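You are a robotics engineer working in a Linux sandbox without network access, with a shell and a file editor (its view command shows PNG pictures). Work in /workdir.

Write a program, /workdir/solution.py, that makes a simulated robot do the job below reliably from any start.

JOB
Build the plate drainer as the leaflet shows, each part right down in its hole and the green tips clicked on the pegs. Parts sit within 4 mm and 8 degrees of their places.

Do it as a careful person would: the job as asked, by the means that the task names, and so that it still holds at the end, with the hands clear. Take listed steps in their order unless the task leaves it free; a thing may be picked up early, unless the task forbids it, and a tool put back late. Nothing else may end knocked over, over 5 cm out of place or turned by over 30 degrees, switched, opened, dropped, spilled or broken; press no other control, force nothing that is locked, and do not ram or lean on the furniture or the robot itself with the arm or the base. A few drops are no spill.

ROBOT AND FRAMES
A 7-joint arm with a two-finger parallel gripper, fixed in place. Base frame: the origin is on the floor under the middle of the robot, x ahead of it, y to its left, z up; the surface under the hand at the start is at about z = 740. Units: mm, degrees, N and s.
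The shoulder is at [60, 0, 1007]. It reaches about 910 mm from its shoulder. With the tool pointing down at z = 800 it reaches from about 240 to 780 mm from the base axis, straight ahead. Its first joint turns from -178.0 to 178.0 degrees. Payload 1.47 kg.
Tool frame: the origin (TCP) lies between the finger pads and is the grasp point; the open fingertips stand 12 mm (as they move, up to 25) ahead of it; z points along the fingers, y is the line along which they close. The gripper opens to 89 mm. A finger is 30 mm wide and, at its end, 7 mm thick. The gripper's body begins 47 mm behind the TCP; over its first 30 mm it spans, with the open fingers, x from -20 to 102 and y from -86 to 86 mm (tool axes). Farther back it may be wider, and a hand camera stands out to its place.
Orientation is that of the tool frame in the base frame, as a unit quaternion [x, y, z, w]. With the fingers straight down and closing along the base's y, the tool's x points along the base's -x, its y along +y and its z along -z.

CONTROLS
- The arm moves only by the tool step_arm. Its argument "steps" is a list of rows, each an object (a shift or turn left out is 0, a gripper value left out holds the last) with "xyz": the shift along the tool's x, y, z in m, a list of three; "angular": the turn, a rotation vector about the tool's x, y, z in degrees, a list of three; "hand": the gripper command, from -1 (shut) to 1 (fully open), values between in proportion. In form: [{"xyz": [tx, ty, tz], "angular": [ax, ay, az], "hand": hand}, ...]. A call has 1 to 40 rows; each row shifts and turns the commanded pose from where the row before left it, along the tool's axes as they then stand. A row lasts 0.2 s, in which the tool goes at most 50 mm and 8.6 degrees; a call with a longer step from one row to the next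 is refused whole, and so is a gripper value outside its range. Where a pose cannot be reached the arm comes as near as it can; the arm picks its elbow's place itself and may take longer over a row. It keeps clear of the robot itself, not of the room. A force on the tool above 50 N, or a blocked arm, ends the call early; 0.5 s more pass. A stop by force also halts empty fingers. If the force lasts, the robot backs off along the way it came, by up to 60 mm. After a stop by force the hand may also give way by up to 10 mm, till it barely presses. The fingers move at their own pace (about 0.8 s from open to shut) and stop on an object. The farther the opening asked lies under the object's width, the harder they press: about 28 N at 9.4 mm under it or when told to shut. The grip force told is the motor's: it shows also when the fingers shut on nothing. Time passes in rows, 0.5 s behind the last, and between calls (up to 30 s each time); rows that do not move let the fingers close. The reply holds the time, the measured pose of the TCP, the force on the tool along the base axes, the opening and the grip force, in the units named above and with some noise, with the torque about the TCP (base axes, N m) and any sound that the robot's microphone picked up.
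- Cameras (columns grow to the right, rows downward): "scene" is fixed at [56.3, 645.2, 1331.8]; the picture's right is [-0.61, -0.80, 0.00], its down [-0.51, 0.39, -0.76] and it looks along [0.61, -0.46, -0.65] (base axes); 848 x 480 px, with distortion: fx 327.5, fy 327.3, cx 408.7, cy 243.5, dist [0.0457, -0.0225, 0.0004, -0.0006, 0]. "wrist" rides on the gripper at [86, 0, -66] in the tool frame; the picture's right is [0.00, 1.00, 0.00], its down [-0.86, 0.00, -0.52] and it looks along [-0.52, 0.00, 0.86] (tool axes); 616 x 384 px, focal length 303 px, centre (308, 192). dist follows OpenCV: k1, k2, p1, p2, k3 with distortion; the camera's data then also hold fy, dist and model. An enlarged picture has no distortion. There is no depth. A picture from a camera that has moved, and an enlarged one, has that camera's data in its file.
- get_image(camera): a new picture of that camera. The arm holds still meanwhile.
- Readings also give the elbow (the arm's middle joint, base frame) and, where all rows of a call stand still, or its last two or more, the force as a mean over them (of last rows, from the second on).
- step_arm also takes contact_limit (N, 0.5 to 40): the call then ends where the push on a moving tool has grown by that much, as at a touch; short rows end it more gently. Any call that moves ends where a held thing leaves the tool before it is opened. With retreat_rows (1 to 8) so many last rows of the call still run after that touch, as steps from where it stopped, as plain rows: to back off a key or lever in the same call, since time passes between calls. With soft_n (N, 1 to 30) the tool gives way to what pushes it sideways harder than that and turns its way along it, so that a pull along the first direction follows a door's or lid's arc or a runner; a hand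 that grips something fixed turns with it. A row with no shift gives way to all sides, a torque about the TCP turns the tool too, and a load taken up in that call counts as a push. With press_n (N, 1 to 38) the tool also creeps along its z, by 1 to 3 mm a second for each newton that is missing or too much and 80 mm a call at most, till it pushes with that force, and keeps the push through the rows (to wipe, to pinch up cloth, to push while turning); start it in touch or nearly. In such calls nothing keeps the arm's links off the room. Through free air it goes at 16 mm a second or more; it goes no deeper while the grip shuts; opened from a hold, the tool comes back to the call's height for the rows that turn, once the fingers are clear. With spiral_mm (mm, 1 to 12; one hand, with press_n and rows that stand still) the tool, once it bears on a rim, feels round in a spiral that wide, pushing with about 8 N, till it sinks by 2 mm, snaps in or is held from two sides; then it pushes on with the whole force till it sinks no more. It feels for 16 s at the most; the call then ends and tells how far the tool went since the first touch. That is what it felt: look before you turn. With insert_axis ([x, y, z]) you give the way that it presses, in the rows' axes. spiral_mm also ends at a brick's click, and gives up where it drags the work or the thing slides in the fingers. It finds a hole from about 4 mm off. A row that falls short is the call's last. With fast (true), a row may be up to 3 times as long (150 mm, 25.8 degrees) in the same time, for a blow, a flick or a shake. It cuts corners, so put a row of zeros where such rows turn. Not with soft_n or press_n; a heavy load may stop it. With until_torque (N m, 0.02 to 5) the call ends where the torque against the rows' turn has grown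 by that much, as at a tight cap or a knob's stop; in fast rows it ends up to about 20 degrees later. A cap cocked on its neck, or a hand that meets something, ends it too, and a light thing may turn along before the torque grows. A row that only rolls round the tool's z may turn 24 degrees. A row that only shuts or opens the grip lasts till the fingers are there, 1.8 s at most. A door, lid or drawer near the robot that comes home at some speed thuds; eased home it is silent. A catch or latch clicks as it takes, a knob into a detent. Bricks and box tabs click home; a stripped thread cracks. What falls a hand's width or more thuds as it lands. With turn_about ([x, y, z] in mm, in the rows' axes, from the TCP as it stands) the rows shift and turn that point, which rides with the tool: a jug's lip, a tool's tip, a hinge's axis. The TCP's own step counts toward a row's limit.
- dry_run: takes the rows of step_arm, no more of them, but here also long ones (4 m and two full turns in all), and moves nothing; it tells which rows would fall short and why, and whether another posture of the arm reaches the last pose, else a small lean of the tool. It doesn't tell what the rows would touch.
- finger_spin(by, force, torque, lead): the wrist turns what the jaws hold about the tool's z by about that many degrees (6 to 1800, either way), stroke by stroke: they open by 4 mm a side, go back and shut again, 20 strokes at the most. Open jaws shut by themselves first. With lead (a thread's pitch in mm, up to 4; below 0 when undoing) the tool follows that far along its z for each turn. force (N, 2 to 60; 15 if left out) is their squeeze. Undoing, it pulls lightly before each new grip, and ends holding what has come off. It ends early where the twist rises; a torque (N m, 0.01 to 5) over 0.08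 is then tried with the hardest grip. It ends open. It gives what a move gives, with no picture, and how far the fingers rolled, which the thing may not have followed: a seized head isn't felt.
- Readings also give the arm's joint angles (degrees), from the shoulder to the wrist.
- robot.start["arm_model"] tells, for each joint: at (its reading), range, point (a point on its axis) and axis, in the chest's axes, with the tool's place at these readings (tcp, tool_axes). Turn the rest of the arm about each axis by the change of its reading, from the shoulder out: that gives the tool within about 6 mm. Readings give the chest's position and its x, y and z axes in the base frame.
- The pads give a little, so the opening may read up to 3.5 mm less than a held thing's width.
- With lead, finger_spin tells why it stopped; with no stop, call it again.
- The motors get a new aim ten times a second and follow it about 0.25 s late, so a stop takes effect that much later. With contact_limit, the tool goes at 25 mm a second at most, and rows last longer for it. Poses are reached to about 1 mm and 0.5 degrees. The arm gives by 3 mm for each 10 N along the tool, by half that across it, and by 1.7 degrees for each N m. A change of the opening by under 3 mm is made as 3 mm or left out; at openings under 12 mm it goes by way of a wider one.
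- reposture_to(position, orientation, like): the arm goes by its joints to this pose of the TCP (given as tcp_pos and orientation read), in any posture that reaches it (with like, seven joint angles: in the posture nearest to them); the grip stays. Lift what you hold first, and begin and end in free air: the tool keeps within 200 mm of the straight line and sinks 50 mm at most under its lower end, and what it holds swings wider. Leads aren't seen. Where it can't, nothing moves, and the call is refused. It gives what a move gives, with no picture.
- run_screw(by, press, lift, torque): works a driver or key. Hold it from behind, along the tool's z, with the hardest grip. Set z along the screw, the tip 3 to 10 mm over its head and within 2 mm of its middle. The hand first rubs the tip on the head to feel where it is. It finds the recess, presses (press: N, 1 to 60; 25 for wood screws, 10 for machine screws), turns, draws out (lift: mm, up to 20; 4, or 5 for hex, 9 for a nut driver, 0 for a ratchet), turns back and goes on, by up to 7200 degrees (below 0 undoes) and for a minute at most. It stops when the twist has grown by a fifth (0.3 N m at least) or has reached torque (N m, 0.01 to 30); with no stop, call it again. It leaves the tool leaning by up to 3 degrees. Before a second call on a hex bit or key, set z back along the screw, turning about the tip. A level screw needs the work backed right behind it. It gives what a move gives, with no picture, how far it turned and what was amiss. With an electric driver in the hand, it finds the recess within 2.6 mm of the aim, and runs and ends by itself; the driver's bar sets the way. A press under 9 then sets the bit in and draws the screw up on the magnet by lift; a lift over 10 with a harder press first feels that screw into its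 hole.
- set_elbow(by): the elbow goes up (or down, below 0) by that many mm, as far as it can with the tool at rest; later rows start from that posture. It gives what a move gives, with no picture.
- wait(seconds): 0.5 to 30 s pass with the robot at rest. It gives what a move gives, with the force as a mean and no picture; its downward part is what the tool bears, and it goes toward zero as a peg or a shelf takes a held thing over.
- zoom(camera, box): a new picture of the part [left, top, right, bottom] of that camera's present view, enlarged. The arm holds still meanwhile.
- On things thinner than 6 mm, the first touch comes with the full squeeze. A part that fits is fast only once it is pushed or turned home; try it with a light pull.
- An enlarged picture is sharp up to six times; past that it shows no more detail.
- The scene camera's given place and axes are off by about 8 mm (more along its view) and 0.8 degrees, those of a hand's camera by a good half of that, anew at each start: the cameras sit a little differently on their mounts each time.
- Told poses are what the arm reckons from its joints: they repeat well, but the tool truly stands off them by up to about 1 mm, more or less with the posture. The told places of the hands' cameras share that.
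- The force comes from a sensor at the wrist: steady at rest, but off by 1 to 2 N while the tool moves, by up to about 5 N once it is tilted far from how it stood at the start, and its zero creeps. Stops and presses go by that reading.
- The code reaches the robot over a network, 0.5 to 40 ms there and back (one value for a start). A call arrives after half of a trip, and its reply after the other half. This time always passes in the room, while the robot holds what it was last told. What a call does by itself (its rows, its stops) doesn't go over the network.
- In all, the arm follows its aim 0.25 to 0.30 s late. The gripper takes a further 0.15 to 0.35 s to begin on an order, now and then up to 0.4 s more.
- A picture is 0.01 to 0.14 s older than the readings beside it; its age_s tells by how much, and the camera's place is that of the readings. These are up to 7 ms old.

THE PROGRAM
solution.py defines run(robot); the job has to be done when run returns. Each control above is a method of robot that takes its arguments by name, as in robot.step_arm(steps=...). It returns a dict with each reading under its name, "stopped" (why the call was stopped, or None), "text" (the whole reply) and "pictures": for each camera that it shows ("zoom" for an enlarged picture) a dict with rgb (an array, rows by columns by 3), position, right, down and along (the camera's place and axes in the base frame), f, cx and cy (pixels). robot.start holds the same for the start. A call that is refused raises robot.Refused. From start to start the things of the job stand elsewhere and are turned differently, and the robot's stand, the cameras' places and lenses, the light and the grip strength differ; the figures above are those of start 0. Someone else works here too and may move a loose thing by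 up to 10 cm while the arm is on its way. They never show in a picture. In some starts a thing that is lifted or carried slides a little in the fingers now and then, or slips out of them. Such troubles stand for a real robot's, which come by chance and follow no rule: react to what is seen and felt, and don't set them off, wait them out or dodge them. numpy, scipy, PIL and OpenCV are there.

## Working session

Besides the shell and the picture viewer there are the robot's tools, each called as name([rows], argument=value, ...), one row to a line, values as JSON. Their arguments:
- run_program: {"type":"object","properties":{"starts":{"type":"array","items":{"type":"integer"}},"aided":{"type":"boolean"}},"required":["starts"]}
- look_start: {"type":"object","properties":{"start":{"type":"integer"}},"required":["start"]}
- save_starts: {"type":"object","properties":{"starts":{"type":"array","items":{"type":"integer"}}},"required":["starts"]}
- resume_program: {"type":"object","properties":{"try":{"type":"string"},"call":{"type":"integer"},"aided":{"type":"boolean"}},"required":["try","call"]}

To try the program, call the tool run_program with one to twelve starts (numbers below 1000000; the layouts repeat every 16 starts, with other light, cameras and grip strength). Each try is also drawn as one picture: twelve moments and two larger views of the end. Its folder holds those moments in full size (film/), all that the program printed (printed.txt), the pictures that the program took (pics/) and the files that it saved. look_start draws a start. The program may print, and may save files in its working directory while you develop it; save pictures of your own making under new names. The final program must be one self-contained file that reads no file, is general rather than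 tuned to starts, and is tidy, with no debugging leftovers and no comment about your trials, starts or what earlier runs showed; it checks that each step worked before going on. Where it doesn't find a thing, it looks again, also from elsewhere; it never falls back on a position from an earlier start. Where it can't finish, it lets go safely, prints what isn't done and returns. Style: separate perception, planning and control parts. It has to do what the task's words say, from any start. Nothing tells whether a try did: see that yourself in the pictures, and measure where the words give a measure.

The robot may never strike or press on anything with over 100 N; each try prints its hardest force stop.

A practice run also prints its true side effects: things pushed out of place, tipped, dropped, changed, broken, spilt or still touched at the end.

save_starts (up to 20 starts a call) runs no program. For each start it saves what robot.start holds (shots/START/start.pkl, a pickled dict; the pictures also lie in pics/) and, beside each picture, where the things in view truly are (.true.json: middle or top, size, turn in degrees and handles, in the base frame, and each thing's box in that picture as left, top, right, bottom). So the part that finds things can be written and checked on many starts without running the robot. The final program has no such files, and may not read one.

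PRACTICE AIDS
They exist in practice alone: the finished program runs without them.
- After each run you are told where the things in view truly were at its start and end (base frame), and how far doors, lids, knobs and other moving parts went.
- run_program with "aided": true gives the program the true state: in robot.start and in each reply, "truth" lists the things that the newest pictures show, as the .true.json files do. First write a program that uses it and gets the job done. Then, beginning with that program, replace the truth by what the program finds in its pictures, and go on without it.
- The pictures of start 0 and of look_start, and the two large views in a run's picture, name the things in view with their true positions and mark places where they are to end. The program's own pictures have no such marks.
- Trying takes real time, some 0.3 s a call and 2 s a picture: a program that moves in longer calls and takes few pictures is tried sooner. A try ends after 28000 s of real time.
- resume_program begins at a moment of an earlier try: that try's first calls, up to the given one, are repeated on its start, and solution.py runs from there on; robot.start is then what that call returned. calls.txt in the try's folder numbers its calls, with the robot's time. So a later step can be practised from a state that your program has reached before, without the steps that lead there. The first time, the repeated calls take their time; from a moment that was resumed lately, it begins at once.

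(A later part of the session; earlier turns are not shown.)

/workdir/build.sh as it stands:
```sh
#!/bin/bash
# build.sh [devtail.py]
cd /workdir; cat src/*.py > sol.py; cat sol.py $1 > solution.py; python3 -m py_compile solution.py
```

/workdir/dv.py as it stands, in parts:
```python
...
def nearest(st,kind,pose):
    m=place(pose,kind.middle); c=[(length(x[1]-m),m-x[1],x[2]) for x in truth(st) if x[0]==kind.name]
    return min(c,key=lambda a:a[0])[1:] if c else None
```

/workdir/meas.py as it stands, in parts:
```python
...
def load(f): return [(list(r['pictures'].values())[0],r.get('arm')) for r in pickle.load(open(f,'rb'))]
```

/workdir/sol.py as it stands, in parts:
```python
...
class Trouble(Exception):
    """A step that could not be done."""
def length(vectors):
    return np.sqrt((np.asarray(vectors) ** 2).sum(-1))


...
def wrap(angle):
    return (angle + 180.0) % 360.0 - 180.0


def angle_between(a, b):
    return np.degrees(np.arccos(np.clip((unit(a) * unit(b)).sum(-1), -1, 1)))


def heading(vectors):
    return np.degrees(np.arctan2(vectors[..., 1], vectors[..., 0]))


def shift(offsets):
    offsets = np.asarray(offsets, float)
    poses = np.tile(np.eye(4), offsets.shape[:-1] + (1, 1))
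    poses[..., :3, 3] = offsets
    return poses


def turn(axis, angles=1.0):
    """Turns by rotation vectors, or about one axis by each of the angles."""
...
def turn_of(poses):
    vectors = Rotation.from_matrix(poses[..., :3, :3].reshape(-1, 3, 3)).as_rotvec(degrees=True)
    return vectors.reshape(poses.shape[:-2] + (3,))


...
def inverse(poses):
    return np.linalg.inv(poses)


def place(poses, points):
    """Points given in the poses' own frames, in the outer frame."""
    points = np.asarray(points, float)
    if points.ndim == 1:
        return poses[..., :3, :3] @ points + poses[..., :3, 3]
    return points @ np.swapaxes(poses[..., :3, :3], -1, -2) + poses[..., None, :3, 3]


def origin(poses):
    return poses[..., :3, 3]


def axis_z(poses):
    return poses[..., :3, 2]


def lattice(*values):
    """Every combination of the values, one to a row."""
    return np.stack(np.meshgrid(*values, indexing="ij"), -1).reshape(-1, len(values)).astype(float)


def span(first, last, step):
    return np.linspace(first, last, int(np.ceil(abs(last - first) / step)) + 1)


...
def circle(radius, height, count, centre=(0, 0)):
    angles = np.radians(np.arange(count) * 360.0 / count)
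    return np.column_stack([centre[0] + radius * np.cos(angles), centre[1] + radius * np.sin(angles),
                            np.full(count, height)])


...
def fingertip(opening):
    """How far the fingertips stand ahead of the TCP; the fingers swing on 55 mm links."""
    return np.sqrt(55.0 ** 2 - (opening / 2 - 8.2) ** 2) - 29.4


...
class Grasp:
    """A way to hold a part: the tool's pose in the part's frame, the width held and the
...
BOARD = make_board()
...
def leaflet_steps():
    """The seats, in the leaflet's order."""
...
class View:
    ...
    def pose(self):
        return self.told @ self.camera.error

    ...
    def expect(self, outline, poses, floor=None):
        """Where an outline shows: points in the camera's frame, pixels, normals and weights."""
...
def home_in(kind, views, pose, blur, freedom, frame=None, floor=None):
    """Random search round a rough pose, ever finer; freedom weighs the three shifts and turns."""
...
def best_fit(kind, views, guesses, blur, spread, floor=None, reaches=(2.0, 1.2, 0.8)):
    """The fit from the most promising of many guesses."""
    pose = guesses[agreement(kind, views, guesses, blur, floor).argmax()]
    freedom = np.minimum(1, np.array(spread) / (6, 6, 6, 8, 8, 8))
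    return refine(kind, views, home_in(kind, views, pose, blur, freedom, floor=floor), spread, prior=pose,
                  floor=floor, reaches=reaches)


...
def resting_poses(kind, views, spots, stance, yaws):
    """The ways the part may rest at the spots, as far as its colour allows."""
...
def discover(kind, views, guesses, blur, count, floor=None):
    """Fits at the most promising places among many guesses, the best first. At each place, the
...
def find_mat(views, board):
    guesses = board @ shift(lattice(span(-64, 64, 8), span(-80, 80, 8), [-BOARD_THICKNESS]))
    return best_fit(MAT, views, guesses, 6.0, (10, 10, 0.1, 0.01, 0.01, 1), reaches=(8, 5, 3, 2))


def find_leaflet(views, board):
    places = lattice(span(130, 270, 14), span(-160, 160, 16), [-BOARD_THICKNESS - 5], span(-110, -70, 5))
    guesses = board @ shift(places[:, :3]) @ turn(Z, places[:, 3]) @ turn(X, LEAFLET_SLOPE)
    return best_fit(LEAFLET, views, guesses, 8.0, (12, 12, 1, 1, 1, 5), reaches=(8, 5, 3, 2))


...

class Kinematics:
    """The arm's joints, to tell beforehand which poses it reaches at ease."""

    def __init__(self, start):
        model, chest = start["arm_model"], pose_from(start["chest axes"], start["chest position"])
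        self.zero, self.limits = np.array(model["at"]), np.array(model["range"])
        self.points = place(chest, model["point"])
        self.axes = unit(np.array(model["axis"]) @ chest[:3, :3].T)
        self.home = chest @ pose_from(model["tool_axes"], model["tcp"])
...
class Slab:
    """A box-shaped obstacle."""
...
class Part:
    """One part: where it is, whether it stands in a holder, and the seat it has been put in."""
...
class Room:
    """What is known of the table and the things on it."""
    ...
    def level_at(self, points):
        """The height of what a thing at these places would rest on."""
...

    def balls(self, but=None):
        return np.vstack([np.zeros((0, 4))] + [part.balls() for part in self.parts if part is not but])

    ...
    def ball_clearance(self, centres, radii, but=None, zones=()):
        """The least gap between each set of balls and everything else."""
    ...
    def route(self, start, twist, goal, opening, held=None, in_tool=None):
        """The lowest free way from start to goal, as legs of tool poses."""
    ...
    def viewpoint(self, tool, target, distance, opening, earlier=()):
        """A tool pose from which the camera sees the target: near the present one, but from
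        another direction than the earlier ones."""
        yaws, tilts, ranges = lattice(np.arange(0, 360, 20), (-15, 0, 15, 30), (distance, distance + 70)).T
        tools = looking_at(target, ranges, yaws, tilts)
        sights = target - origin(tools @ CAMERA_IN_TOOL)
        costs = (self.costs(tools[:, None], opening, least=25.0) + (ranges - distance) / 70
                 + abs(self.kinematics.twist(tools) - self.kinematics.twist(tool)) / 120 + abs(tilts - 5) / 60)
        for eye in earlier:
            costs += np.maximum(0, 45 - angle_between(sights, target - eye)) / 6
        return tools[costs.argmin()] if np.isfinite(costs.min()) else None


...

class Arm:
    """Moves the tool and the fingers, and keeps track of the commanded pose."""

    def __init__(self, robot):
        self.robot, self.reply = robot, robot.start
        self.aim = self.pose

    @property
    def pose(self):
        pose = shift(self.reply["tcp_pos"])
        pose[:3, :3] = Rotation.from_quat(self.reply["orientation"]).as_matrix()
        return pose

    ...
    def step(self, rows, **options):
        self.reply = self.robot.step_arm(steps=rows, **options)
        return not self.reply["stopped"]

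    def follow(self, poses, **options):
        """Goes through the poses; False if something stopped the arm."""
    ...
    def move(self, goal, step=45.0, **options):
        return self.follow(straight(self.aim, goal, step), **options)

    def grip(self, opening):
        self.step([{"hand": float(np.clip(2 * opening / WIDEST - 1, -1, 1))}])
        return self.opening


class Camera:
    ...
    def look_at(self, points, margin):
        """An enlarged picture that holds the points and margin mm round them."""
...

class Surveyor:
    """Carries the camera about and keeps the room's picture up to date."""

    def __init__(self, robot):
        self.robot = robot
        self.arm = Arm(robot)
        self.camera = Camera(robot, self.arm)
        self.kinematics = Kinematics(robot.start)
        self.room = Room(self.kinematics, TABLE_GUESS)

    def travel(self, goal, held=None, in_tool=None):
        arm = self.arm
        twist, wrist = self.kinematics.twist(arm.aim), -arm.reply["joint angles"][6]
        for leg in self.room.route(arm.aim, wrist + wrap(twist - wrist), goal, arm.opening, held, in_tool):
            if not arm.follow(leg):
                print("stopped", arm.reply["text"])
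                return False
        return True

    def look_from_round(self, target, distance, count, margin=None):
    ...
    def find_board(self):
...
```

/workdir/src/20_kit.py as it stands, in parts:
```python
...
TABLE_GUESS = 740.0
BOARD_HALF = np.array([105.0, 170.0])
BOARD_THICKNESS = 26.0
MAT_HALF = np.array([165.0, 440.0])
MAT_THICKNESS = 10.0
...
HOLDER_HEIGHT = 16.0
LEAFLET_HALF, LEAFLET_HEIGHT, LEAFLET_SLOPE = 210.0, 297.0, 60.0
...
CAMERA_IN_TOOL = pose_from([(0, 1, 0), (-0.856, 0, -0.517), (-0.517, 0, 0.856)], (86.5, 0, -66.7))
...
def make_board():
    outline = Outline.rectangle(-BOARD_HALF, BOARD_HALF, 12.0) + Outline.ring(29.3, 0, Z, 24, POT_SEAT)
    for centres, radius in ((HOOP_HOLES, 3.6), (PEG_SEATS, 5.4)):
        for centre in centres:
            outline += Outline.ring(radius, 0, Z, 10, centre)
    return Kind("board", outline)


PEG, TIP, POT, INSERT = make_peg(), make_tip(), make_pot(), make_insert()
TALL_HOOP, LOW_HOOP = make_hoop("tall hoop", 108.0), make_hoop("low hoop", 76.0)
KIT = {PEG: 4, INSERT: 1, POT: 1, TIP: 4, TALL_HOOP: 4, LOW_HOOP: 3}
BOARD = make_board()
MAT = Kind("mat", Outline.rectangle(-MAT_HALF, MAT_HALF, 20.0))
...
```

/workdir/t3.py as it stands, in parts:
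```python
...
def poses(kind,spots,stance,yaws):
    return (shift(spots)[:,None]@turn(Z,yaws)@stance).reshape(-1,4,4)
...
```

```bash
cd /workdir && python3 - <<'EOF'
p='src/40_planning.py'; s=open(p).read()
s=s.replace("np.maximum(0, 45 - angle_between(sights, target - eye)) / 6","np.maximum(0, 35 - angle_between(sights, target - eye)) / 6")
s=s.replace('''    def balls(self, but=None):
        return np.vstack([np.zeros''','''    def spots(self, centre, radius, step):
        """Places round the centre at which a thing may rest; near a step, on both levels."""
        offsets = lattice(span(-radius, radius, step), span(-radius, radius, step), [0])
        spots = centre + offsets[length(offsets) <= radius]
        levels = self.level_at(spots + circle(step + 4, 0, 6)[:, None])
        low, high = (np.column_stack([spots[:, :2], level]) for level in (levels.min(0), levels.max(0)))
        return np.vstack([low, high[high[:, 2] > low[:, 2]]])

    def is_taken(self, kind, pose):
        """Whether a part at this pose would lie in one that is known."""
        balls, others = Part(kind, pose).balls(), self.balls()
        gaps = length(balls[:, None, :3] - others[:, :3]) - balls[:, 3:] - others[:, 3]
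        return (gaps < -2).any()

    def balls(self, but=None):
        return np.vstack([np.zeros''')
s+='''class Plan:
    """How a part is picked up; with a stopover, it is put down there to be taken anew."""

    def __init__(self, cost=np.inf, grasp=None, tool=None):
        self.cost, self.grasp, self.tool, self.stopover = cost, grasp, tool, None


class Planner:
    """Chooses how to hold one part."""

    def __init__(self, room, part):
        self.room, self.part, self.known = room, part, {}

    def hold(self, pose, grasp, lift=40.0):
        """The cheapest way to have the part at that pose in this grasp, lift included."""
        key = (pose.tobytes(), grasp)
        if key not in self.known:
            room, kind = self.room, self.part.kind
            tools = pose @ kind.spins @ grasp.pose
            ways = np.stack([tools, tools @ shift(-35 * Z), tools @ shift(-STAND_OFF * Z), shift(lift * Z) @ tools], 1)
            costs = room.costs(ways, grasp.opening, self.part)
            eyes = origin(ways[:, -1] @ CAMERA_IN_TOOL)
            for foot in place(pose, kind.feet) + (lift - LOOK_GAP) * Z:
                sights = foot + span(0.1, 0.9, 0.05)[:, None] * (eyes - foot)[:, None]
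                costs += 1.0 * (room.ball_clearance(sights, 5.0, self.part) < 0)
            self.known[key] = Plan(costs.min(), grasp, tools[costs.argmin()])
        return self.known[key]

    def carry(self, start, goal, lift=40.0):
        """The cheapest grasp that suits both poses."""
        best = Plan()
        for grasp in self.part.kind.grasps:
            if grasp.cost >= best.cost:
                break
            pick = self.hold(start, grasp)
            if grasp.cost + pick.cost < best.cost:
                cost = grasp.cost + pick.cost + self.hold(goal, grasp, lift).cost
                best = Plan(cost, grasp, pick.tool) if cost < best.cost else best
        return best

    def free_spot(self):
        """A roomy place on the mat, in easy reach."""
        room, mat = self.room, self.room.supports[0]
        spots = place(mat.pose, lattice(*(span(-half + 90, half - 90, 25) for half in MAT_HALF), [0]))
        gaps = room.ball_clearance((spots + 15 * Z)[:, None] + circle(70, 0, 16), 0.0, self.part)
        gaps = np.minimum(gaps, room.ball_clearance((spots + 15 * Z)[:, None], 0.0, self.part))
        reach = length((spots - room.kinematics.shoulder)[:, :2])
        return spots[(abs(reach - 520) / 100 + length(spots - self.part.middle) / 400 - np.minimum(gaps, 14)).argmin()]

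    def plan(self, home, lift):
        part = self.part
        best = self.carry(part.pose, home, lift)
        if best.cost > AWKWARD:
            spot = shift(self.free_spot())
            for stopover in [spot @ part.kind.standing] * part.kind.round + list(
                    spot @ turn(Z, np.arange(0, 360, 45)) @ part.kind.lying):
                cost = self.carry(stopover, home, lift).cost
                if cost < min(best.cost, AWKWARD):
                    first = self.carry(part.pose, stopover)
                    if cost + first.cost < best.cost:
                        best, first.stopover = first, stopover
                        best.cost += cost
        if best.grasp is None:
            raise Trouble(f"no way to take the {part.kind.name}")
        return best


'''
s=s.replace('''class Kinematics:''','''STAND_OFF = 70.0
LOOK_GAP = 24.0
AWKWARD = 7.0


class Kinematics:''')
open(p,'w').write(s)

p='src/50_control.py'; s=open(p).read()
s=s.replace('''    def grip(self, opening):''','''    def press(self, direction, force):
        """Creeps in that direction till the tool pushes with the force."""
        axis = self.aim[:3, :3].T @ direction
        self.step([{}], press_n=force, insert_axis=axis.tolist())
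        gone = (origin(self.pose) - origin(self.aim)) @ direction + GIVE * force
        self.aim = shift(gone * direction) @ self.aim

    def grip(self, opening):''')
s=s.replace('''class Arm:''','''GIVE = 0.3  # mm that the arm yields to each newton


class Arm:''')
open(p,'w').write(s)

p='src/60_job.py'; s=open(p).read()
s=s.replace('''class Surveyor:''','''GOOD_FIT = 0.55
# Where to look for parts, in the board's frame: the mat's ends, then the rest of the table.
AREAS = [(-10, -320), (-10, 310), (200, -380), (-60, 0), (200, 380), (0, -560), (0, 560)]


class Lost(Trouble):
    """A part isn't where it was thought to be."""


class Surveyor:''')
s=s.replace('''        self.room = Room(self.kinematics, TABLE_GUESS)

    def travel(self, goal, held=None, in_tool=None):
        arm = self.arm
        twist, wrist = self.kinematics.twist(arm.aim), -arm.reply["joint angles"][6]
        for leg in self.room.route(arm.aim, wrist + wrap(twist - wrist), goal, arm.opening, held, in_tool):
            if not arm.follow(leg):
                print("stopped", arm.reply["text"])
                return False
        return True
''','''        self.room = Room(self.kinematics, TABLE_GUESS)
        self.held, self.in_tool = None, None

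    def travel(self, goal):
        arm = self.arm
        twist, wrist = self.kinematics.twist(arm.aim), -arm.reply["joint angles"][6]
        legs = self.room.route(arm.aim, wrist + wrap(twist - wrist), goal, arm.opening, self.held, self.in_tool)
        return all(arm.follow(leg) for leg in legs)
''')
s=s.rstrip()+'''

    def map_table(self, views):
        """Enters the table, the mat, the board and the leaflet's stand in the room."""
        room, board = self.room, self.room.board
        room.table_level = board[2, 3] - BOARD_THICKNESS - MAT_THICKNESS
        room.supports = [Slab(find_mat(views, board).pose, (*-MAT_HALF, -MAT_THICKNESS), (*MAT_HALF, 0)),
                         Slab(board, (*-BOARD_HALF, -BOARD_THICKNESS), (*BOARD_HALF, 0))]
        leaflet = find_leaflet(views, board)
        if leaflet.quality > GOOD_FIT:
            room.fixtures.append(Slab(leaflet.pose, (-LEAFLET_HALF - 5, -10, -150),
                                      (LEAFLET_HALF + 5, LEAFLET_HEIGHT + 5, 5)))
        else:
            room.fixtures.append(Slab(board, (BOARD_HALF[0] + 45, -250, -50), (500, 250, 260)))

    def missing(self, kind):
        return KIT[kind] - sum(part.kind is kind for part in self.room.parts)

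    def spot_parts(self, kind, views, centre, radius, in_holder=False):
        """Enters the parts of a kind that the pictures show round the centre, as many as are missing."""
        room = self.room
        blur = 6.0 if kind is POT else 3.0
        spots = room.spots(centre, radius, 2 * blur)
        square = heading(room.board[:3, 0]) + np.array([0, 90])
        guesses = [resting_poses(kind, views, spots, kind.standing, [0] if kind.round else square)]
        if not in_holder:
            guesses.append(resting_poses(kind, views, spots, kind.lying, np.arange(0, 360, 15)))
        floor = room.table_level + MAT_THICKNESS + HOLDER_HEIGHT if in_holder else None
        for fit in discover(kind, views, np.concatenate(guesses), blur, 2 * self.missing(kind) + 2, floor):
            if self.missing(kind) and fit.quality > GOOD_FIT and fit.views >= 2 and not room.is_taken(kind, fit.pose):
                room.parts.append(Part(kind, fit.pose, in_holder))

    def survey(self):
        room = self.room
        views = self.find_board()
        self.map_table(views)
        seen = {}
        for kind in KIT:
            for area in AREAS if kind.round else AREAS[1::-1] + AREAS[2:]:
                if self.missing(kind):
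                    centre = place(room.board, (*area, 0))
                    if area not in seen:
                        seen[area] = self.look_from_round(centre, 380, 3)
                    self.spot_parts(kind, seen[area], centre, 300 if kind.round else 170, kind in HELD_UPRIGHT)
        # Now that it is known what stands on the table, the hand may go down between.
        del room.fixtures[0]
        for part in room.parts:
            if part.in_holder:
                half = abs(part.kind.feet).max(0)[:2] + (11 if part.kind.round else 17)
                room.fixtures.append(Slab(part.pose, (*-half, 0), (*half, HOLDER_HEIGHT)))


'''
open(p,'w').write(s)
p='src/20_kit.py'; s=open(p).read()
s=s.replace("BOARD = make_board()","HELD_UPRIGHT = (PEG, TALL_HOOP, LOW_HOOP)\nBOARD = make_board()")
open(p,'w').write(s)
EOF
./build.sh; cat >> dv.py <<'EOF'
def offline(st,path=None,cls=None):
    B,cam,vs=survey(path or f'runs/008_start{st}/survey.pkl')
    S=(cls or Surveyor).__new__(cls or Surveyor); start=pickle.load(open(f'shots/{st%16}/start.pkl','rb'))
    S.kinematics=Kinematics(start); S.room=Room(S.kinematics,740.); S.room.board=B; S.room.fixtures=[None]
    S.find_board=lambda: vs[:5]
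    sets=[vs[5:8],vs[8:11]]
    S.look_from_round=lambda c,d,n: sets.pop(0) if sets else []
    return S,vs
EOF
cat > t8.py <<'EOF'
from dv import *
import sol
d0=sol.discover
def disc(kind,views,g,*a):
    t=time.time(); f=d0(kind,views,g,*a); print('  ',kind.name,len(g),'%.1fs'%(time.time()-t),' '.join('%.2f/%d'%(x.quality,x.views) for x in f)); return f
sol.discover=disc
for st in map(int,sys.argv[1:]):
    S,vs=offline(st); t=time.time(); S.survey(); print(st,'time %.1f'%(time.time()-t),{k.name:S.missing(k) for k in KIT if S.missing(k)})
    print('   ',[(p.kind.name[:3],round(length(nearest(st,p.kind,p.pose)[0])),round(angle_between(axis_z(p.pose),Z))) for p in S.room.parts])
    pickle.dump(([(p.kind.name,p.pose,p.in_holder) for p in S.room.parts],[(s.pose,s.low,s.high) for s in S.room.supports],[(s.pose,s.low,s.high) for s in S.room.fixtures],S.room.table_level),open(f'tmp/room{st}.pkl','wb'))
EOF
(python3 t8.py 0 1 2 3 > tmp/a.txt 2>&1 &) ; python3 t8.py 4 5 6 7 > tmp/b.txt 2>&1; sleep 5; cat tmp/a.txt tmp/b.txt
```

```text
   peg 180 1.1s 0.84/3 0.84/3 0.83/3 0.80/3 0.63/3 0.61/3 0.53/3 0.23/1 0.20/1 0.15/0
   insert 19 0.2s 0.69/3
   pot 57150 6.6s 0.86/2 0.42/1 0.41/1 0.36/0
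   tip 3375 3.4s 0.84/3 0.80/3 0.78/3 0.72/2 0.32/1 0.29/1 0.27/1 0.25/0 0.20/0 0.16/0
   tall hoop 5668 1.7s 0.75/3 0.74/3 0.68/3 0.68/3 0.65/3 0.64/3 0.45/3 0.44/3 0.39/2 0.28/2
   low hoop 5668 1.1s 0.74/3 0.74/3 0.72/3 0.68/3 0.54/3 0.54/3 0.51/3 0.48/3
0 time 15.8 {}
    [('peg', 1, 0), ('peg', 1, 0), ('peg', 2, 0), ('peg', 1, 0), ('ins', 1, 0), ('pot', 1, 90), ('tip', 90, 90), ('tip', 1, 1), ('tip', 1, 1), ('tip', 1, 1), ('tal', 1, 4), ('tal', 1, 4), ('tal', 2, 3), ('tal', 2, 4), ('low', 1, 0), ('low', 2, 1), ('low', 1, 1)]
   peg 453 1.0s 0.94/3 0.88/3 0.87/3 0.86/3 0.85/3 0.80/3 0.63/1 0.60/3 0.28/1 0.25/2
   insert 17 0.1s 0.68/3
   pot 57775 6.0s 0.81/3 0.59/3 0.37/1 0.27/0
   tip 3834 3.4s 0.98/2 0.94/3 0.91/2 0.70/3 0.55/1 0.39/1 0.30/2 0.30/2 0.22/1 0.20/0
   tall hoop 5660 1.6s 0.73/3 0.73/3 0.69/3 0.68/3 0.56/3 0.45/3 0.45/3 0.44/3 0.41/3 0.37/3
   low hoop 5660 1.1s 0.77/3 0.77/3 0.77/3 0.77/3 0.70/3 0.59/3 0.58/3 0.45/3
1 time 14.6 {}
    [('peg', 3, 0), ('peg', 2, 0), ('peg', 2, 0), ('peg', 3, 0), ('ins', 3, 0), ('pot', 2, 0), ('tip', 2, 0), ('tip', 2, 1), ('tip', 103, 2), ('tip', 3, 0), ('tal', 1, 3), ('tal', 2, 4), ('tal', 1, 2), ('tal', 1, 2), ('low', 2, 1), ('low', 2, 0), ('low', 2, 1)]
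   peg 435 1.0s 0.94/3 0.93/3 0.90/3 0.82/3 0.70/3 0.24/2 0.19/1 0.17/1 0.16/1 0.15/0
   insert 20 0.3s 0.66/3 0.66/3 0.13/0
   pot 57300 6.3s 0.81/3 0.53/3 0.36/1 0.30/0
   tip 3857 3.3s 0.95/3 0.91/3 0.89/3 0.79/2 0.78/2 0.44/1 0.36/1 0.27/1 0.26/1 0.24/0
   tall hoop 5696 1.7s 0.74/3 0.73/3 0.71/3 0.68/3 0.59/3 0.58/3 0.44/3 0.43/2 0.41/2 0.38/2
   low hoop 5696 1.1s 0.77/3 0.77/3 0.73/3 0.67/3 0.59/3 0.56/3 0.45/3 0.43/3
2 time 15.2 {}
    [('peg', 2, 0), ('peg', 2, 0), ('peg', 2, 0), ('peg', 2, 0), ('ins', 2, 0), ('pot', 1, 0), ('tip', 1, 0), ('tip', 125, 1), ('tip', 1, 1), ('tip', 2, 90), ('tal', 1, 4), ('tal', 1, 4), ('tal', 1, 2), ('tal', 4, 1), ('low', 0, 1), ('low', 1, 0), ('low', 1, 2)]
   peg 339 1.0s 0.85/3 0.83/3 0.81/3 0.77/3 0.73/3 0.53/1 0.31/2 0.29/2 0.26/2 0.23/1
   insert 27 0.2s 0.73/3 0.72/3
   pot 57450 6.3s 0.87/3 0.79/3 0.77/3 0.37/1
   tip 3546 3.0s 0.96/3 0.94/3 0.91/3 0.83/3 0.39/1 0.38/1 0.32/1 0.32/1 0.23/1 0.20/0
   tall hoop 5706 1.6s 0.72/3 0.71/3 0.68/3 0.68/3 0.58/3 0.39/2 0.37/2 0.34/2 0.31/2 0.23/2
   low hoop 5706 1.1s 0.81/3 0.75/3 0.71/3 0.54/3 0.42/3 0.39/3 0.38/3 0.37/2
3 time 14.6 {}
    [('peg', 2, 0), ('peg', 2, 0), ('peg', 1, 0), ('peg', 2, 0), ('ins', 2, 0), ('pot', 2, 91), ('tip', 2, 1), ('tip', 142, 2), ('tip', 2, 1), ('tip', 1, 90), ('tal', 1, 3), ('tal', 1, 3), ('tal', 2, 4), ('tal', 1, 4), ('low', 2, 0), ('low', 2, 0), ('low', 1, 1)]
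   peg 199 1.1s 0.93/3 0.92/3 0.91/3 0.85/3 0.59/2 0.42/2 0.38/1 0.36/1 0.31/2 0.29/1
   insert 19 0.2s 0.72/3 0.31/1
   pot 57475 6.8s 0.89/3 0.53/1 0.47/1 0.35/1
   tip 4271 5.2s 0.86/3 0.82/2 0.80/3 0.78/3 0.51/1 0.36/1 0.27/0 0.27/1 0.25/0 0.24/0
   tall hoop 5718 1.7s 0.74/3 0.71/3 0.70/3 0.64/3 0.45/3 0.42/2 0.41/2 0.40/2 0.37/3 0.24/2
   low hoop 5718 1.4s 0.84/3 0.81/3 0.74/3 0.55/3 0.46/3 0.43/3 0.42/3 0.40/2
4 time 18.1 {}
    [('peg', 1, 0), ('peg', 2, 0), ('peg', 2, 0), ('peg', 2, 0), ('ins', 2, 0), ('pot', 2, 0), ('tip', 126, 1), ('tip', 1, 0), ('tip', 1, 1), ('tip', 1, 90), ('tal', 2, 4), ('tal', 2, 4), ('tal', 2, 3), ('tal', 2, 2), ('low', 2, 1), ('low', 1, 0), ('low', 1, 1)]
   peg 208 1.5s 0.95/3 0.93/3 0.92/3 0.87/3 0.84/3 0.42/2 0.29/2 0.20/1 0.17/0 0.16/0
   insert 19 0.3s 0.65/2 0.25/0
   pot 57150 7.5s 0.91/3 0.52/1 0.51/1 0.26/2
   tip 4313 3.3s 0.96/3 0.96/3 0.91/3 0.77/3 0.31/0 0.28/0 0.26/0 0.25/1 0.24/0 0.23/0
   tall hoop 5668 1.7s 0.74/3 0.71/3 0.69/3 0.66/3 0.46/3 0.41/2 0.37/2 0.33/2 0.31/2 0.28/2
   low hoop 5668 1.2s 0.82/3 0.81/3 0.81/3 0.77/3 0.76/3 0.56/3 0.43/3 0.40/3
5 time 17.6 {}
    [('peg', 2, 0), ('peg', 2, 0), ('peg', 2, 0), ('peg', 2, 0), ('ins', 2, 0), ('pot', 1, 0), ('tip', 68, 1), ('tip', 2, 0), ('tip', 2, 1), ('tip', 2, 0), ('tal', 1, 4), ('tal', 1, 4), ('tal', 1, 4), ('tal', 1, 3), ('low', 1, 0), ('low', 1, 1), ('low', 2, 0)]
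   peg 157 0.7s 0.92/3 0.90/3 0.90/3 0.86/3 0.33/2 0.32/2
   insert 35 0.3s 0.74/2 0.73/2
   pot 57475 6.4s 0.83/3 0.58/2 0.41/1 0.32/1
   tip 3510 4.1s 0.94/2 0.93/3 0.89/3 0.84/3 0.56/1 0.47/2 0.45/2 0.33/1 0.24/0 0.20/0
   tall hoop 5652 2.2s 0.66/3 0.65/3 0.65/3 0.64/3 0.44/3 0.44/3 0.42/3 0.39/2 0.39/3 0.30/2
   low hoop 5652 1.5s 0.65/3 0.61/2 0.61/2 0.57/3 0.57/3 0.56/2 0.31/2 0.29/2
6 time 16.7 {}
    [('peg', 3, 0), ('peg', 2, 0), ('peg', 2, 0), ('peg', 3, 0), ('ins', 3, 99), ('pot', 3, 0), ('tip', 2, 0), ('tip', 2, 0), ('tip', 96, 0), ('tip', 2, 1), ('tal', 3, 2), ('tal', 3, 3), ('tal', 4, 2), ('tal', 2, 3), ('low', 3, 2), ('low', 2, 1), ('low', 4, 1)]
   peg 184 0.8s 0.96/3 0.95/3 0.91/3 0.91/3 0.36/2 0.35/1 0.30/1
   insert 17 0.1s 0.68/3
   pot 57475 6.6s 0.89/3 0.52/1 0.50/1 0.35/2
   tip 3161 3.0s 0.97/3 0.97/2 0.76/2 0.74/2 0.33/1 0.28/1 0.26/1 0.23/0 0.17/0 0.17/0
   tall hoop 5706 1.7s 0.78/3 0.77/3 0.76/3 0.70/3 0.56/3 0.49/3 0.49/3 0.47/3 0.44/3 0.26/2
   low hoop 5706 1.1s 0.89/3 0.82/3 0.73/3 0.73/3 0.51/3 0.39/2 0.34/2 0.26/2
7 time 14.8 {}
    [('peg', 2, 0), ('peg', 2, 0), ('peg', 2, 0), ('peg', 2, 0), ('ins', 2, 0), ('pot', 2, 0), ('tip', 2, 0), ('tip', 2, 0), ('tip', 2, 1), ('tip', 56, 1), ('tal', 1, 3), ('tal', 1, 3), ('tal', 1, 3), ('tal', 3, 1), ('low', 1, 0), ('low', 1, 0), ('low', 1, 1)]
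```

```bash
cd /workdir && cat > src/70_build.py <<'EOF'
class Builder(Surveyor):
    """Fetches the parts and puts them in their seats."""

    def __init__(self, robot):
        super().__init__(robot)
        self.seats = leaflet_steps()
        self.grasp = None

    # ---- taking and leaving

    def choose(self, kind):
        """The loose part of that kind that is nearest to the board."""
        if self.missing(kind):
            self.hunt(kind, origin(self.arm.aim))
        loose = [part for part in self.room.parts if part.kind is kind and part.seat is None]
        if not loose:
            raise Trouble(f"no loose {kind.name} was found")
        return min(loose, key=lambda part: length(part.middle - origin(self.room.board)))

    def take(self, part, plan):
        arm, kind, grasp = self.arm, part.kind, plan.grasp
        in_part = inverse(part.pose) @ plan.tool
        arm.grip(grasp.opening)
        self.travel(plan.tool @ shift(-STAND_OFF * Z))
        self.confirm(part)
        tool = part.pose @ in_part
        arm.move(tool @ shift(-40 * Z), contact_limit=TOUCH)
        if not arm.move(tool, 10.0, contact_limit=TOUCH):
            arm.move(tool @ shift(-STAND_OFF * Z))
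            raise Lost(part)
        if abs(arm.grip(0.0) - grasp.width + 1) > 3:
            arm.grip(grasp.opening)
            arm.move(tool @ shift(-STAND_OFF * Z))
            raise Lost(part)
        # The fingers draw the part to their middle; across them it stays where it was.
        self.in_tool = shift(origin(inverse(arm.pose) @ tool) * (1, 0, 1)) @ inverse(in_part)
        self.held, self.grasp = part, grasp
        way = axis_z(part.pose) if part.in_holder else Z
        part.in_holder = False
        arm.move(shift(30 * way) @ arm.aim, 10.0)
        self.check_hold()

    def check_hold(self):
        if self.arm.opening < self.grasp.width - 4:
            part, self.held = self.held, None
            part.pose = self.arm.pose @ self.in_tool
            raise Lost(part)

    def let_go(self):
        arm, part = self.arm, self.held
        arm.move(arm.pose)
        part.pose, self.held = arm.pose @ self.in_tool, None
        arm.grip(self.grasp.opening)
        arm.move(arm.aim @ shift(-STAND_OFF * Z), 20.0)

    def tool_for(self, pose, lift):
        """The best spin of the held part for that pose."""
        grasp = Grasp(inverse(self.in_tool), self.grasp.width, self.grasp.opening, 0.0)
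        plan = Planner(self.room, self.held).hold(pose, grasp, lift)
        return inverse(pose) @ plan.tool @ self.in_tool

    def put_down(self, pose):
        pose = pose @ self.tool_for(pose, 40.0)
        self.travel(shift(LOOK_GAP * Z) @ pose @ inverse(self.in_tool))
        self.check_hold()
        self.look_in_hand([self.camera.look_at(self.held_points(), 10.0)])
        self.arm.move(shift(6 * Z) @ pose @ inverse(self.in_tool))
        self.arm.press(-Z, 3.0)
        self.let_go()

    # ---- seating

    def mouth_of(self, seat):
        """The frame of a seat's mouth, upright."""
        host = seat.host.part.pose if seat.host else self.room.board
        return shift(place(host, seat.mouth)) @ turn(Z, heading(self.room.board[:3, 0]))

    def held_points(self):
        return place(self.arm.pose @ self.in_tool, self.held.kind.balls[:, :3])

    def look_in_hand(self, views, sure_of_height=False):
        """Finds how the held part lies in the fingers."""
        tool, kind = self.arm.pose, self.held.kind
        expected = tool @ self.in_tool
        pads = tool @ shift(Z * (fingertip(self.grasp.width) - 10))
        rough = home_in(kind, views, expected, 2.5, (1, 0.3, 0.6, 1, 1, 0.5), pads)
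        spread = (2, 1, 0.1 if sure_of_height else 1.0, 3, 3, 2)
        fit = max((refine(kind, views, pose, spread, pads, expected) for pose in (expected, rough)),
                  key=lambda fit: fit.quality)
        self.in_tool = inverse(tool) @ fit.pose
        return fit

    def look_at_mouth(self, seat, views):
        if seat.host is None:
            mouth = self.mouth_of(seat)
            fit = refine(BOARD, views, self.room.board, (2, 2, 0.7, 0.01, 0.01, 0.1), mouth)
            return shift(place(fit.pose, seat.mouth)) @ turn(Z, heading(fit.pose[:3, 0]))
        host = seat.host.part
        fit = refine(host.kind, views, host.pose, (0.7, 0.7, 0.3, 1.5, 1.5, 0.01), shift(origin(host.pose)),
                     floor=self.room.board[2, 3], reaches=(4, 3, 2, 1.2, 0.8))
        host.pose = fit.pose
        return self.mouth_of(seat)

    def line_up(self, seat, mouth, sure_of_height):
        """Looks at the held part and the mouth under it; returns the mouth's frame."""
        kind = self.held.kind
        ends = np.vstack([place(mouth, kind.feet), place(self.arm.pose @ self.in_tool, kind.feet)])
        views = [self.camera.look_at(np.vstack([ends, self.held_points()]), 14.0)]
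        if kind is PEG:
            views.append(self.camera.look_at(ends, 14.0))
        self.look_in_hand(views, sure_of_height)
        return self.look_at_mouth(seat, views)

    def insert(self, seat):
        """Brings the held part over its seat and feels it in."""
        arm, mouth = self.arm, self.mouth_of(seat)
        spin = self.tool_for(mouth @ shift(-seat.depth * Z), seat.depth + LOOK_GAP)

        def tool_at(*offset):
            return mouth @ shift(offset) @ spin @ inverse(self.in_tool)

        def sunk():
            return -place(inverse(mouth) @ arm.pose @ self.in_tool, self.held.kind.feet)[:, 2].min()

        self.travel(tool_at(0, 0, LOOK_GAP))
        for attempt, aside in enumerate(PECKS):
            self.check_hold()
            if attempt % 3 == 1 or not attempt:
                if attempt:
                    arm.move(tool_at(0, 0, LOOK_GAP))
                mouth = self.line_up(seat, mouth, attempt > 0)
                arm.move(tool_at(*aside, 10))
            arm.move(tool_at(*aside, 5))
            arm.move(tool_at(*aside, 2.5))
            arm.press(-Z, FEEL)
            if sunk() > 4:
                break
            if seat.host is None:
                self.in_tool = inverse(arm.pose) @ shift(sunk() * Z) @ arm.pose @ self.in_tool
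            arm.move(shift(6 * Z) @ arm.aim)
        else:
            raise Trouble(f"{seat.name} does not go in")
        if seat.depth - sunk() > 40:
            arm.move(shift((sunk() - seat.depth + 5) * Z) @ arm.aim, 10.0, contact_limit=TOUCH)
        arm.press(-Z, seat.force)
        self.check_hold()
        return sunk()

    def fill(self, seat):
        for _ in range(6):
            try:
                part = self.choose(seat.kind)
                if axis_z(part.pose)[2] < 0.8:
                    self.inspect(part)
                home = self.mouth_of(seat) @ shift(-seat.depth * Z)
                plan = Planner(self.room, part).plan(home, seat.depth + LOOK_GAP)
                self.take(part, plan)
                if plan.stopover is not None:
                    self.put_down(plan.stopover)
                    continue
                self.insert(seat)
                self.let_go()
                part.seat, seat.part = seat, part
                return
            except Lost as lost:
                self.relocate(lost.part)
        raise Trouble(f"{seat.name} could not be put in")

    def build(self):
        self.survey()
        for seat in self.seats:
            self.fill(seat)
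        self.arm.move(shift(60 * Z) @ self.arm.aim)


def run(robot):
    Builder(robot).build()
EOF
python3 - <<'EOF'
p='src/60_job.py'; s=open(p).read()
s=s.replace('''    """A part isn't where it was thought to be."""
''','''    """A part isn't where it was thought to be."""

    def __init__(self, part):
        super().__init__(f"the {part.kind.name} was lost")
        self.part = part
''')
s=s.replace("GOOD_FIT = 0.55\n","""GOOD_FIT = 0.55
TOUCH, FEEL = 6.0, 4.0
PECKS = [(0, 0)] * 4 + [tuple(point[:2]) for point in np.vstack([circle(0.7, 0, 3), circle(1.3, 0, 6)])]
""")
s=s.rstrip()+'''

    def hunt(self, kind, near):
        """Looks for a missing part, first near a place and then all over the table."""
        room = self.room
        centres = [near] + sorted(place(room.board, [(*area, 0) for area in AREAS]), key=lambda c: length(c - near))
        wanted = self.missing(kind)
        for index, centre in enumerate(centres):
            centre = np.array([*centre[:2], room.board[2, 3]])
            views = self.look_from_round(centre, 380 if index else 300, 3)
            self.spot_parts(kind, views, centre, 220 if index else 140)
            if self.missing(kind) < wanted:
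                return

    def relocate(self, part):
        self.room.parts.remove(part)
        self.hunt(part.kind, part.middle)

    def inspect(self, part):
        """Looks closely from two sides at how a part lies."""
        kind = part.kind
        views = self.look_from_round(part.middle, 200 + kind.size, 2, kind.size + 15)
        spots = self.room.spots(part.middle, 12, 4)
        guesses = [resting_poses(kind, views, spots, stance, yaws)
                   for stance, yaws in ((kind.standing, [0]), (kind.lying, np.arange(0, 360, 10)))]
        fits = discover(kind, views, np.concatenate(guesses), 2.5, 1)
        if not fits or fits[0].quality < GOOD_FIT:
            raise Lost(part)
        part.pose = fits[0].pose

    def confirm(self, part):
        """Takes a last look at a part from where the hand is."""
        kind = part.kind
        view = self.camera.look_at(part.balls()[:, :3], 20.0)
        floor = origin(part.pose)[2] + HOLDER_HEIGHT if part.in_holder else None
        upright = axis_z(part.pose)[2] > 0.8
        spread = (4, 4, 0.4, 0.7, 0.7, 0.01 if upright else 5) if kind.round else (3, 3, 0.5, 2, 2, 1)
        guesses = shift(lattice(span(-6, 6, 2), span(-6, 6, 2), [0])) @ part.pose
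        fit = best_fit(kind, [view], guesses, 1.5, spread, floor)
        if fit.quality < GOOD_FIT - 0.1 or not fit.views:
            raise Lost(part)
        part.pose = fit.pose


'''
open(p,'w').write(s)
EOF
cat > dev_tail.py <<'EOF'


import pickle,time,traceback
from PIL import Image
np.set_printoptions(precision=2,suppress=True,linewidth=170)
DEV=dict(seat='survey',n=0,depth=0,B=None,trace=[],save=True)
class Rec:
    def __init__(s,robot): s.r=robot; s.start=robot.start; s.Refused=robot.Refused; s.n=0
    def __getattr__(s,n):
        def f(**k):
            r=getattr(s.r,n)(**k); s.n+=1; DEV['call']=s.n
            if 'tcp_pos' in r:
                extra=[l for l in r['text'].split('\n') if l.split(':')[0] not in('t','tcp_pos','orientation','wrist_force','mean force','torque','width','gripper_force','joint angles','elbow','chest position','chest axes',"joints allow a turn about the tool's z of")]
                DEV['trace'].append((s.n,DEV['seat'],k,{a:b for a,b in r.items() if a not in('pictures','truth')}))
                if extra or r['stopped']: print('   #%d'%s.n,r['t'],extra,r['tcp_pos'],r['wrist_force'],r['width'])
            return r
        return f
def _draw(view,items):
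    im=cv2.resize(view.rgb.astype(np.uint8),None,fx=2,fy=2,interpolation=cv2.INTER_CUBIC)
    for kind,pose,col in items:
        _,px,n,w=view.expect(kind.outline,pose)
        for p in px[w>0]: cv2.circle(im,(int(round(2*p[0]+.5)),int(round(2*p[1]+.5))),1,col,-1)
    return im
def _save(tag,views,items):
    DEV['n']+=1
    for i,v in enumerate(views):
        Image.fromarray(_draw(v,items)).save('o%03d_%s_%s%d.jpg'%(DEV['n'],DEV['seat'].replace(' ',''),tag,i),quality=85)
    B=DEV['B']
    pickle.dump(dict(views=[(v.rgb.astype(np.uint8),v.told,v.focal,v.centre,v.opening) for v in views],items=[(k.name,p) for k,p,c in items],tool=B.arm.pose,error=B.camera.error,white=B.camera.white,board=B.room.board,prior=DEV.get('prior')),open('o%03d_%s_%s.pkl'%(DEV['n'],DEV['seat'].replace(' ',''),tag),'wb'))
def _wrap(cls,name,before=None,after=None):
    f=getattr(cls,name)
    def g(s,*a,**k):
        st=before(s,*a,**k) if before else None
        try: r=f(s,*a,**k)
        except Trouble as e:
            print('   !',name,repr(e)); raise
        if after: after(s,r,st,*a,**k)
        return r
    setattr(cls,name,g)
def _inb(p): return place(inverse(DEV['B'].room.board),p)
_refine=refine
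def refine(kind,views,*a,**k):
    f=_refine(kind,views,*a,**k); DEV['last']=(f,views); return f
def _seat(s,seat): DEV['seat']=seat.name; print('==',seat.name,'t',s.arm.reply['t'],'#',DEV.get('call'))
_wrap(Builder,'fill',_seat)
def _surveyed(s,r,st):
    print('board',origin(s.room.board),round(heading(s.room.board[:3,0]),2),'cam',origin(s.camera.error),turn_of(s.camera.error),{k.name:s.missing(k) for k in KIT if s.missing(k)})
    print([(p.kind.name[:3],*_inb(p.middle).round().astype(int).tolist(),round(angle_between(axis_z(p.pose),Z))) for p in s.room.parts if not p.in_holder])
_wrap(Builder,'survey',None,_surveyed)
_wrap(Planner,'plan',lambda s,*a:time.process_time(),lambda s,r,st,*a:print('  plan %.1f lean %.0f twist %.0f grasp %d stop %s cpu %.1f'%(r.cost,angle_between(axis_z(r.tool),-Z),s.room.kinematics.twist(r.tool),s.part.kind.grasps.index(r.grasp),None if r.stopover is None else _inb(place(r.stopover,s.part.kind.middle)).round(),time.process_time()-st)))
_confirm=Builder.confirm
def _conf(s,part):
    p0=part.pose
    try: return _confirm(s,part)
    finally:
        f,views=DEV['last']; DEV['prior']=p0; _save('pick',views,[(f.kind,f.pose,(255,0,0))])
        print('  confirm q %.2f moved'%f.quality,place(f.pose,f.kind.middle)-place(p0,f.kind.middle),'tilt %.1f'%angle_between(axis_z(f.pose),Z))
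Builder.confirm=_conf
def _inhand(s,r,st,views,*a):
    d=s.in_tool@inverse(st); DEV['hand']=r; DEV['prior']=s.arm.pose@st
    print('  inhand q %.2f foot'%r.quality,origin(s.in_tool)-origin(st),'rot',turn_of(d),'w',s.arm.opening)
_wrap(Builder,'look_in_hand',lambda s,*a:s.in_tool,_inhand)
def _mouth(s,r,st,seat,views):
    f,_=DEV['last']; DEV['mouth']=r; h=DEV['hand']
    print('  mouth q %.2f'%f.quality,origin(r)-origin(st),'tilt %.1f'%angle_between(axis_z(f.pose),Z))
    _save('seat',views,[(h.kind,h.pose,(255,0,0)),(f.kind,f.pose,(0,0,255))])
_wrap(Builder,'look_at_mouth',lambda s,seat,v:s.mouth_of(seat),_mouth)
def _pressed(s,r,st,d,force,*a,**k):
    B=DEV['B']
    if B.held and 'mouth' in DEV:
        feet=lambda T:place(inverse(DEV['mouth'])@T@B.in_tool,B.held.kind.feet)
        f0,f1=feet(st[0]),feet(s.pose); ref=np.abs(B.held.kind.feet)*np.sign(f0)*(1,0,0)
        print('  press %g #%d from'%(force,DEV['call']),(f0-ref).round(1).tolist(),'to',(f1-ref).round(1).tolist(),'F',s.reply['wrist_force'],'dt %.1f'%(s.reply['t']-st[1]))
_wrap(Arm,'press',lambda s,*a,**k:(s.pose,s.reply['t']),_pressed)
_wrap(Builder,'relocate',lambda s,p:print('  relocate',p.kind.name,_inb(p.middle).round()),lambda s,r,st,p:print('  ->',s.room.parts[-1].kind.name,_inb(s.room.parts[-1].middle).round(),round(angle_between(axis_z(s.room.parts[-1].pose),Z)),'missing',s.missing(p.kind)))
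_wrap(Builder,'take')
_wrap(Builder,'inspect',None,lambda s,r,st,p:print('  inspect',_inb(p.middle).round(1),axis_z(inverse(s.room.board)@p.pose)))
_init=Builder.__init__
def _binit(s,robot): _init(s,robot); DEV['B']=s
Builder.__init__=_binit
_run=run
def run(robot):
    t=time.process_time()
    try: _run(Rec(robot))
    except Exception: traceback.print_exc()
    print('cpu %.0f'%(time.process_time()-t),'calls',DEV.get('call'))
    pickle.dump(DEV['trace'],open('trace.pkl','wb'))
EOF
./build.sh dev_tail.py; cat > t9.py <<'EOF'
from dv import *
import sol
KN={k.name:k for k in KIT}
def room_of(st):
    B,cam,vs=survey(f'runs/008_start{st}/survey.pkl'); start=pickle.load(open(f'shots/{st%16}/start.pkl','rb'))
    R=Room(Kinematics(start),740); P,S,F,R.table_level=pickle.load(open(f'tmp/room{st}.pkl','rb')); R.board=B
    R.parts=[Part(KN[n],p,h) for n,p,h in P]; R.supports=[Slab(*s) for s in S]; R.fixtures=[Slab(*s) for s in F]
    return R
for st in map(int,sys.argv[1:]):
    R=room_of(st); b=Builder.__new__(Builder); b.room=R; out=[]; t=time.time()
    for seat in leaflet_steps():
        part=b.choose(seat.kind); home=b.mouth_of(seat)@shift(-seat.depth*Z)
        try:
            pl=Planner(R,part); plan=pl.plan(home,seat.depth+LOOK_GAP)
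            out.append('%s %.1f/%d/%.0f%s'%(seat.name[:3],plan.cost,seat.kind.grasps.index(plan.grasp),angle_between(axis_z(plan.tool),-Z),'' if plan.stopover is None else ' STOP%.0f'%angle_between(axis_z(plan.stopover),Z)))
        except Trouble as e: out.append(str(e))
        part.pose=home; part.seat=seat; seat.part=part
    print(st,'%.0fs'%(time.time()-t),', '.join(out))
EOF
(python3 t9.py 0 1 2 3 > tmp/a.txt 2>&1 &) ; python3 t9.py 4 5 6 7 > tmp/b.txt 2>&1; sleep 10; cat tmp/a.txt tmp/b.txt
```

```text
4 5s peg 0.0/0/0, peg 0.0/0/0, peg 0.0/0/0, peg 0.0/0/0, tip 1.9/3/0, tip 0.4/0/1, tip 5.2/11/45, tip 0.4/0/1, hoo 0.0/0/23, hoo 0.4/1/16, hoo 0.2/1/16, hoo 0.2/1/18, hoo 1.3/1/20, hoo 0.8/1/20, hoo 0.2/1/20, pot 0.0/0/0, ins 0.8/2/15
5 7s peg 0.1/0/0, peg 0.0/0/0, peg 0.0/0/0, peg 0.0/0/0, tip 2.1/1/14, tip 1.2/1/15, tip 1.2/1/15, tip 0.5/0/1, hoo 0.0/0/24, hoo 0.3/1/16, hoo 0.2/1/17, hoo 0.2/1/16, hoo 0.8/1/20, hoo 0.8/1/21, hoo 0.3/1/20, pot 0.1/0/0, ins 0.0/0/0
6 14s peg 0.0/0/0, peg 0.0/0/0, peg 0.0/0/0, peg 0.0/0/0, tip 0.4/0/0, tip 0.4/0/0, tip 0.5/0/1, tip 0.5/0/0, hoo 0.0/1/18, hoo 0.3/1/18, hoo 0.2/1/18, hoo 0.2/1/18, hoo 1.5/1/19, hoo 0.8/1/20, hoo 0.2/1/20, pot 0.0/0/0, ins 12.1/29/21 STOP98
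7 4s peg 0.0/0/0, peg 0.0/0/0, peg 0.0/0/0, peg 0.0/0/0, tip 0.4/0/0, tip 0.2/0/1, tip 0.2/0/0, tip 0.2/0/1, hoo 0.0/1/17, hoo 0.3/1/17, hoo 0.2/1/17, hoo 0.3/1/19, hoo 1.1/1/20, hoo 0.8/1/20, hoo 0.2/1/20, pot 0.0/0/0, ins 0.0/0/0
```

```bash
cd /workdir && sleep 15; cat tmp/a.txt
```

```text
0 18s peg 0.0/0/0, peg 0.0/0/0, peg 0.0/0/0, peg 0.0/0/0, tip 2.6/13/29, no way to take the tip, tip 0.3/0/1, tip 4.1/19/15, hoo 0.0/1/16, hoo 0.4/1/17, hoo 0.2/1/16, hoo 0.2/1/16, hoo 0.9/1/20, hoo 0.8/1/20, hoo 0.2/1/21, pot 6.8/14/21 STOP90, ins 0.0/0/0
1 7s peg 0.0/0/0, peg 0.0/0/0, peg 0.0/0/0, peg 0.0/0/0, tip 0.4/0/0, tip 0.8/0/1, tip 0.2/0/0, tip 0.3/0/2, hoo 0.0/1/17, hoo 0.4/1/18, hoo 0.2/1/18, hoo 0.8/7/31, no way to take the low hoop, hoo 0.8/1/21, hoo 0.2/1/20, pot 0.0/0/0, ins 0.0/0/0
2 7s peg 0.0/0/0, peg 0.0/0/0, peg 0.0/0/0, peg 0.0/0/0, tip 1.0/0/0, tip 0.3/0/1, tip 0.2/0/1, tip 6.2/19/15, hoo 0.0/1/16, hoo 0.3/1/18, hoo 0.2/1/20, hoo 0.8/7/31, no way to take the low hoop, hoo 0.8/1/20, hoo 0.2/1/20, pot 0.0/0/0, ins 0.0/0/0
3 9s peg 0.0/0/0, peg 0.0/0/0, peg 0.0/0/0, peg 0.0/0/0, tip 0.2/0/1, tip 0.3/0/1, tip 4.4/11/45, tip 0.3/0/2, hoo 0.0/0/23, hoo 0.4/1/16, hoo 0.2/1/16, hoo 0.2/1/17, hoo 1.4/1/20, hoo 0.8/1/20, hoo 0.2/1/20, pot 9.2/26/33 STOP90, ins 0.0/0/0
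```

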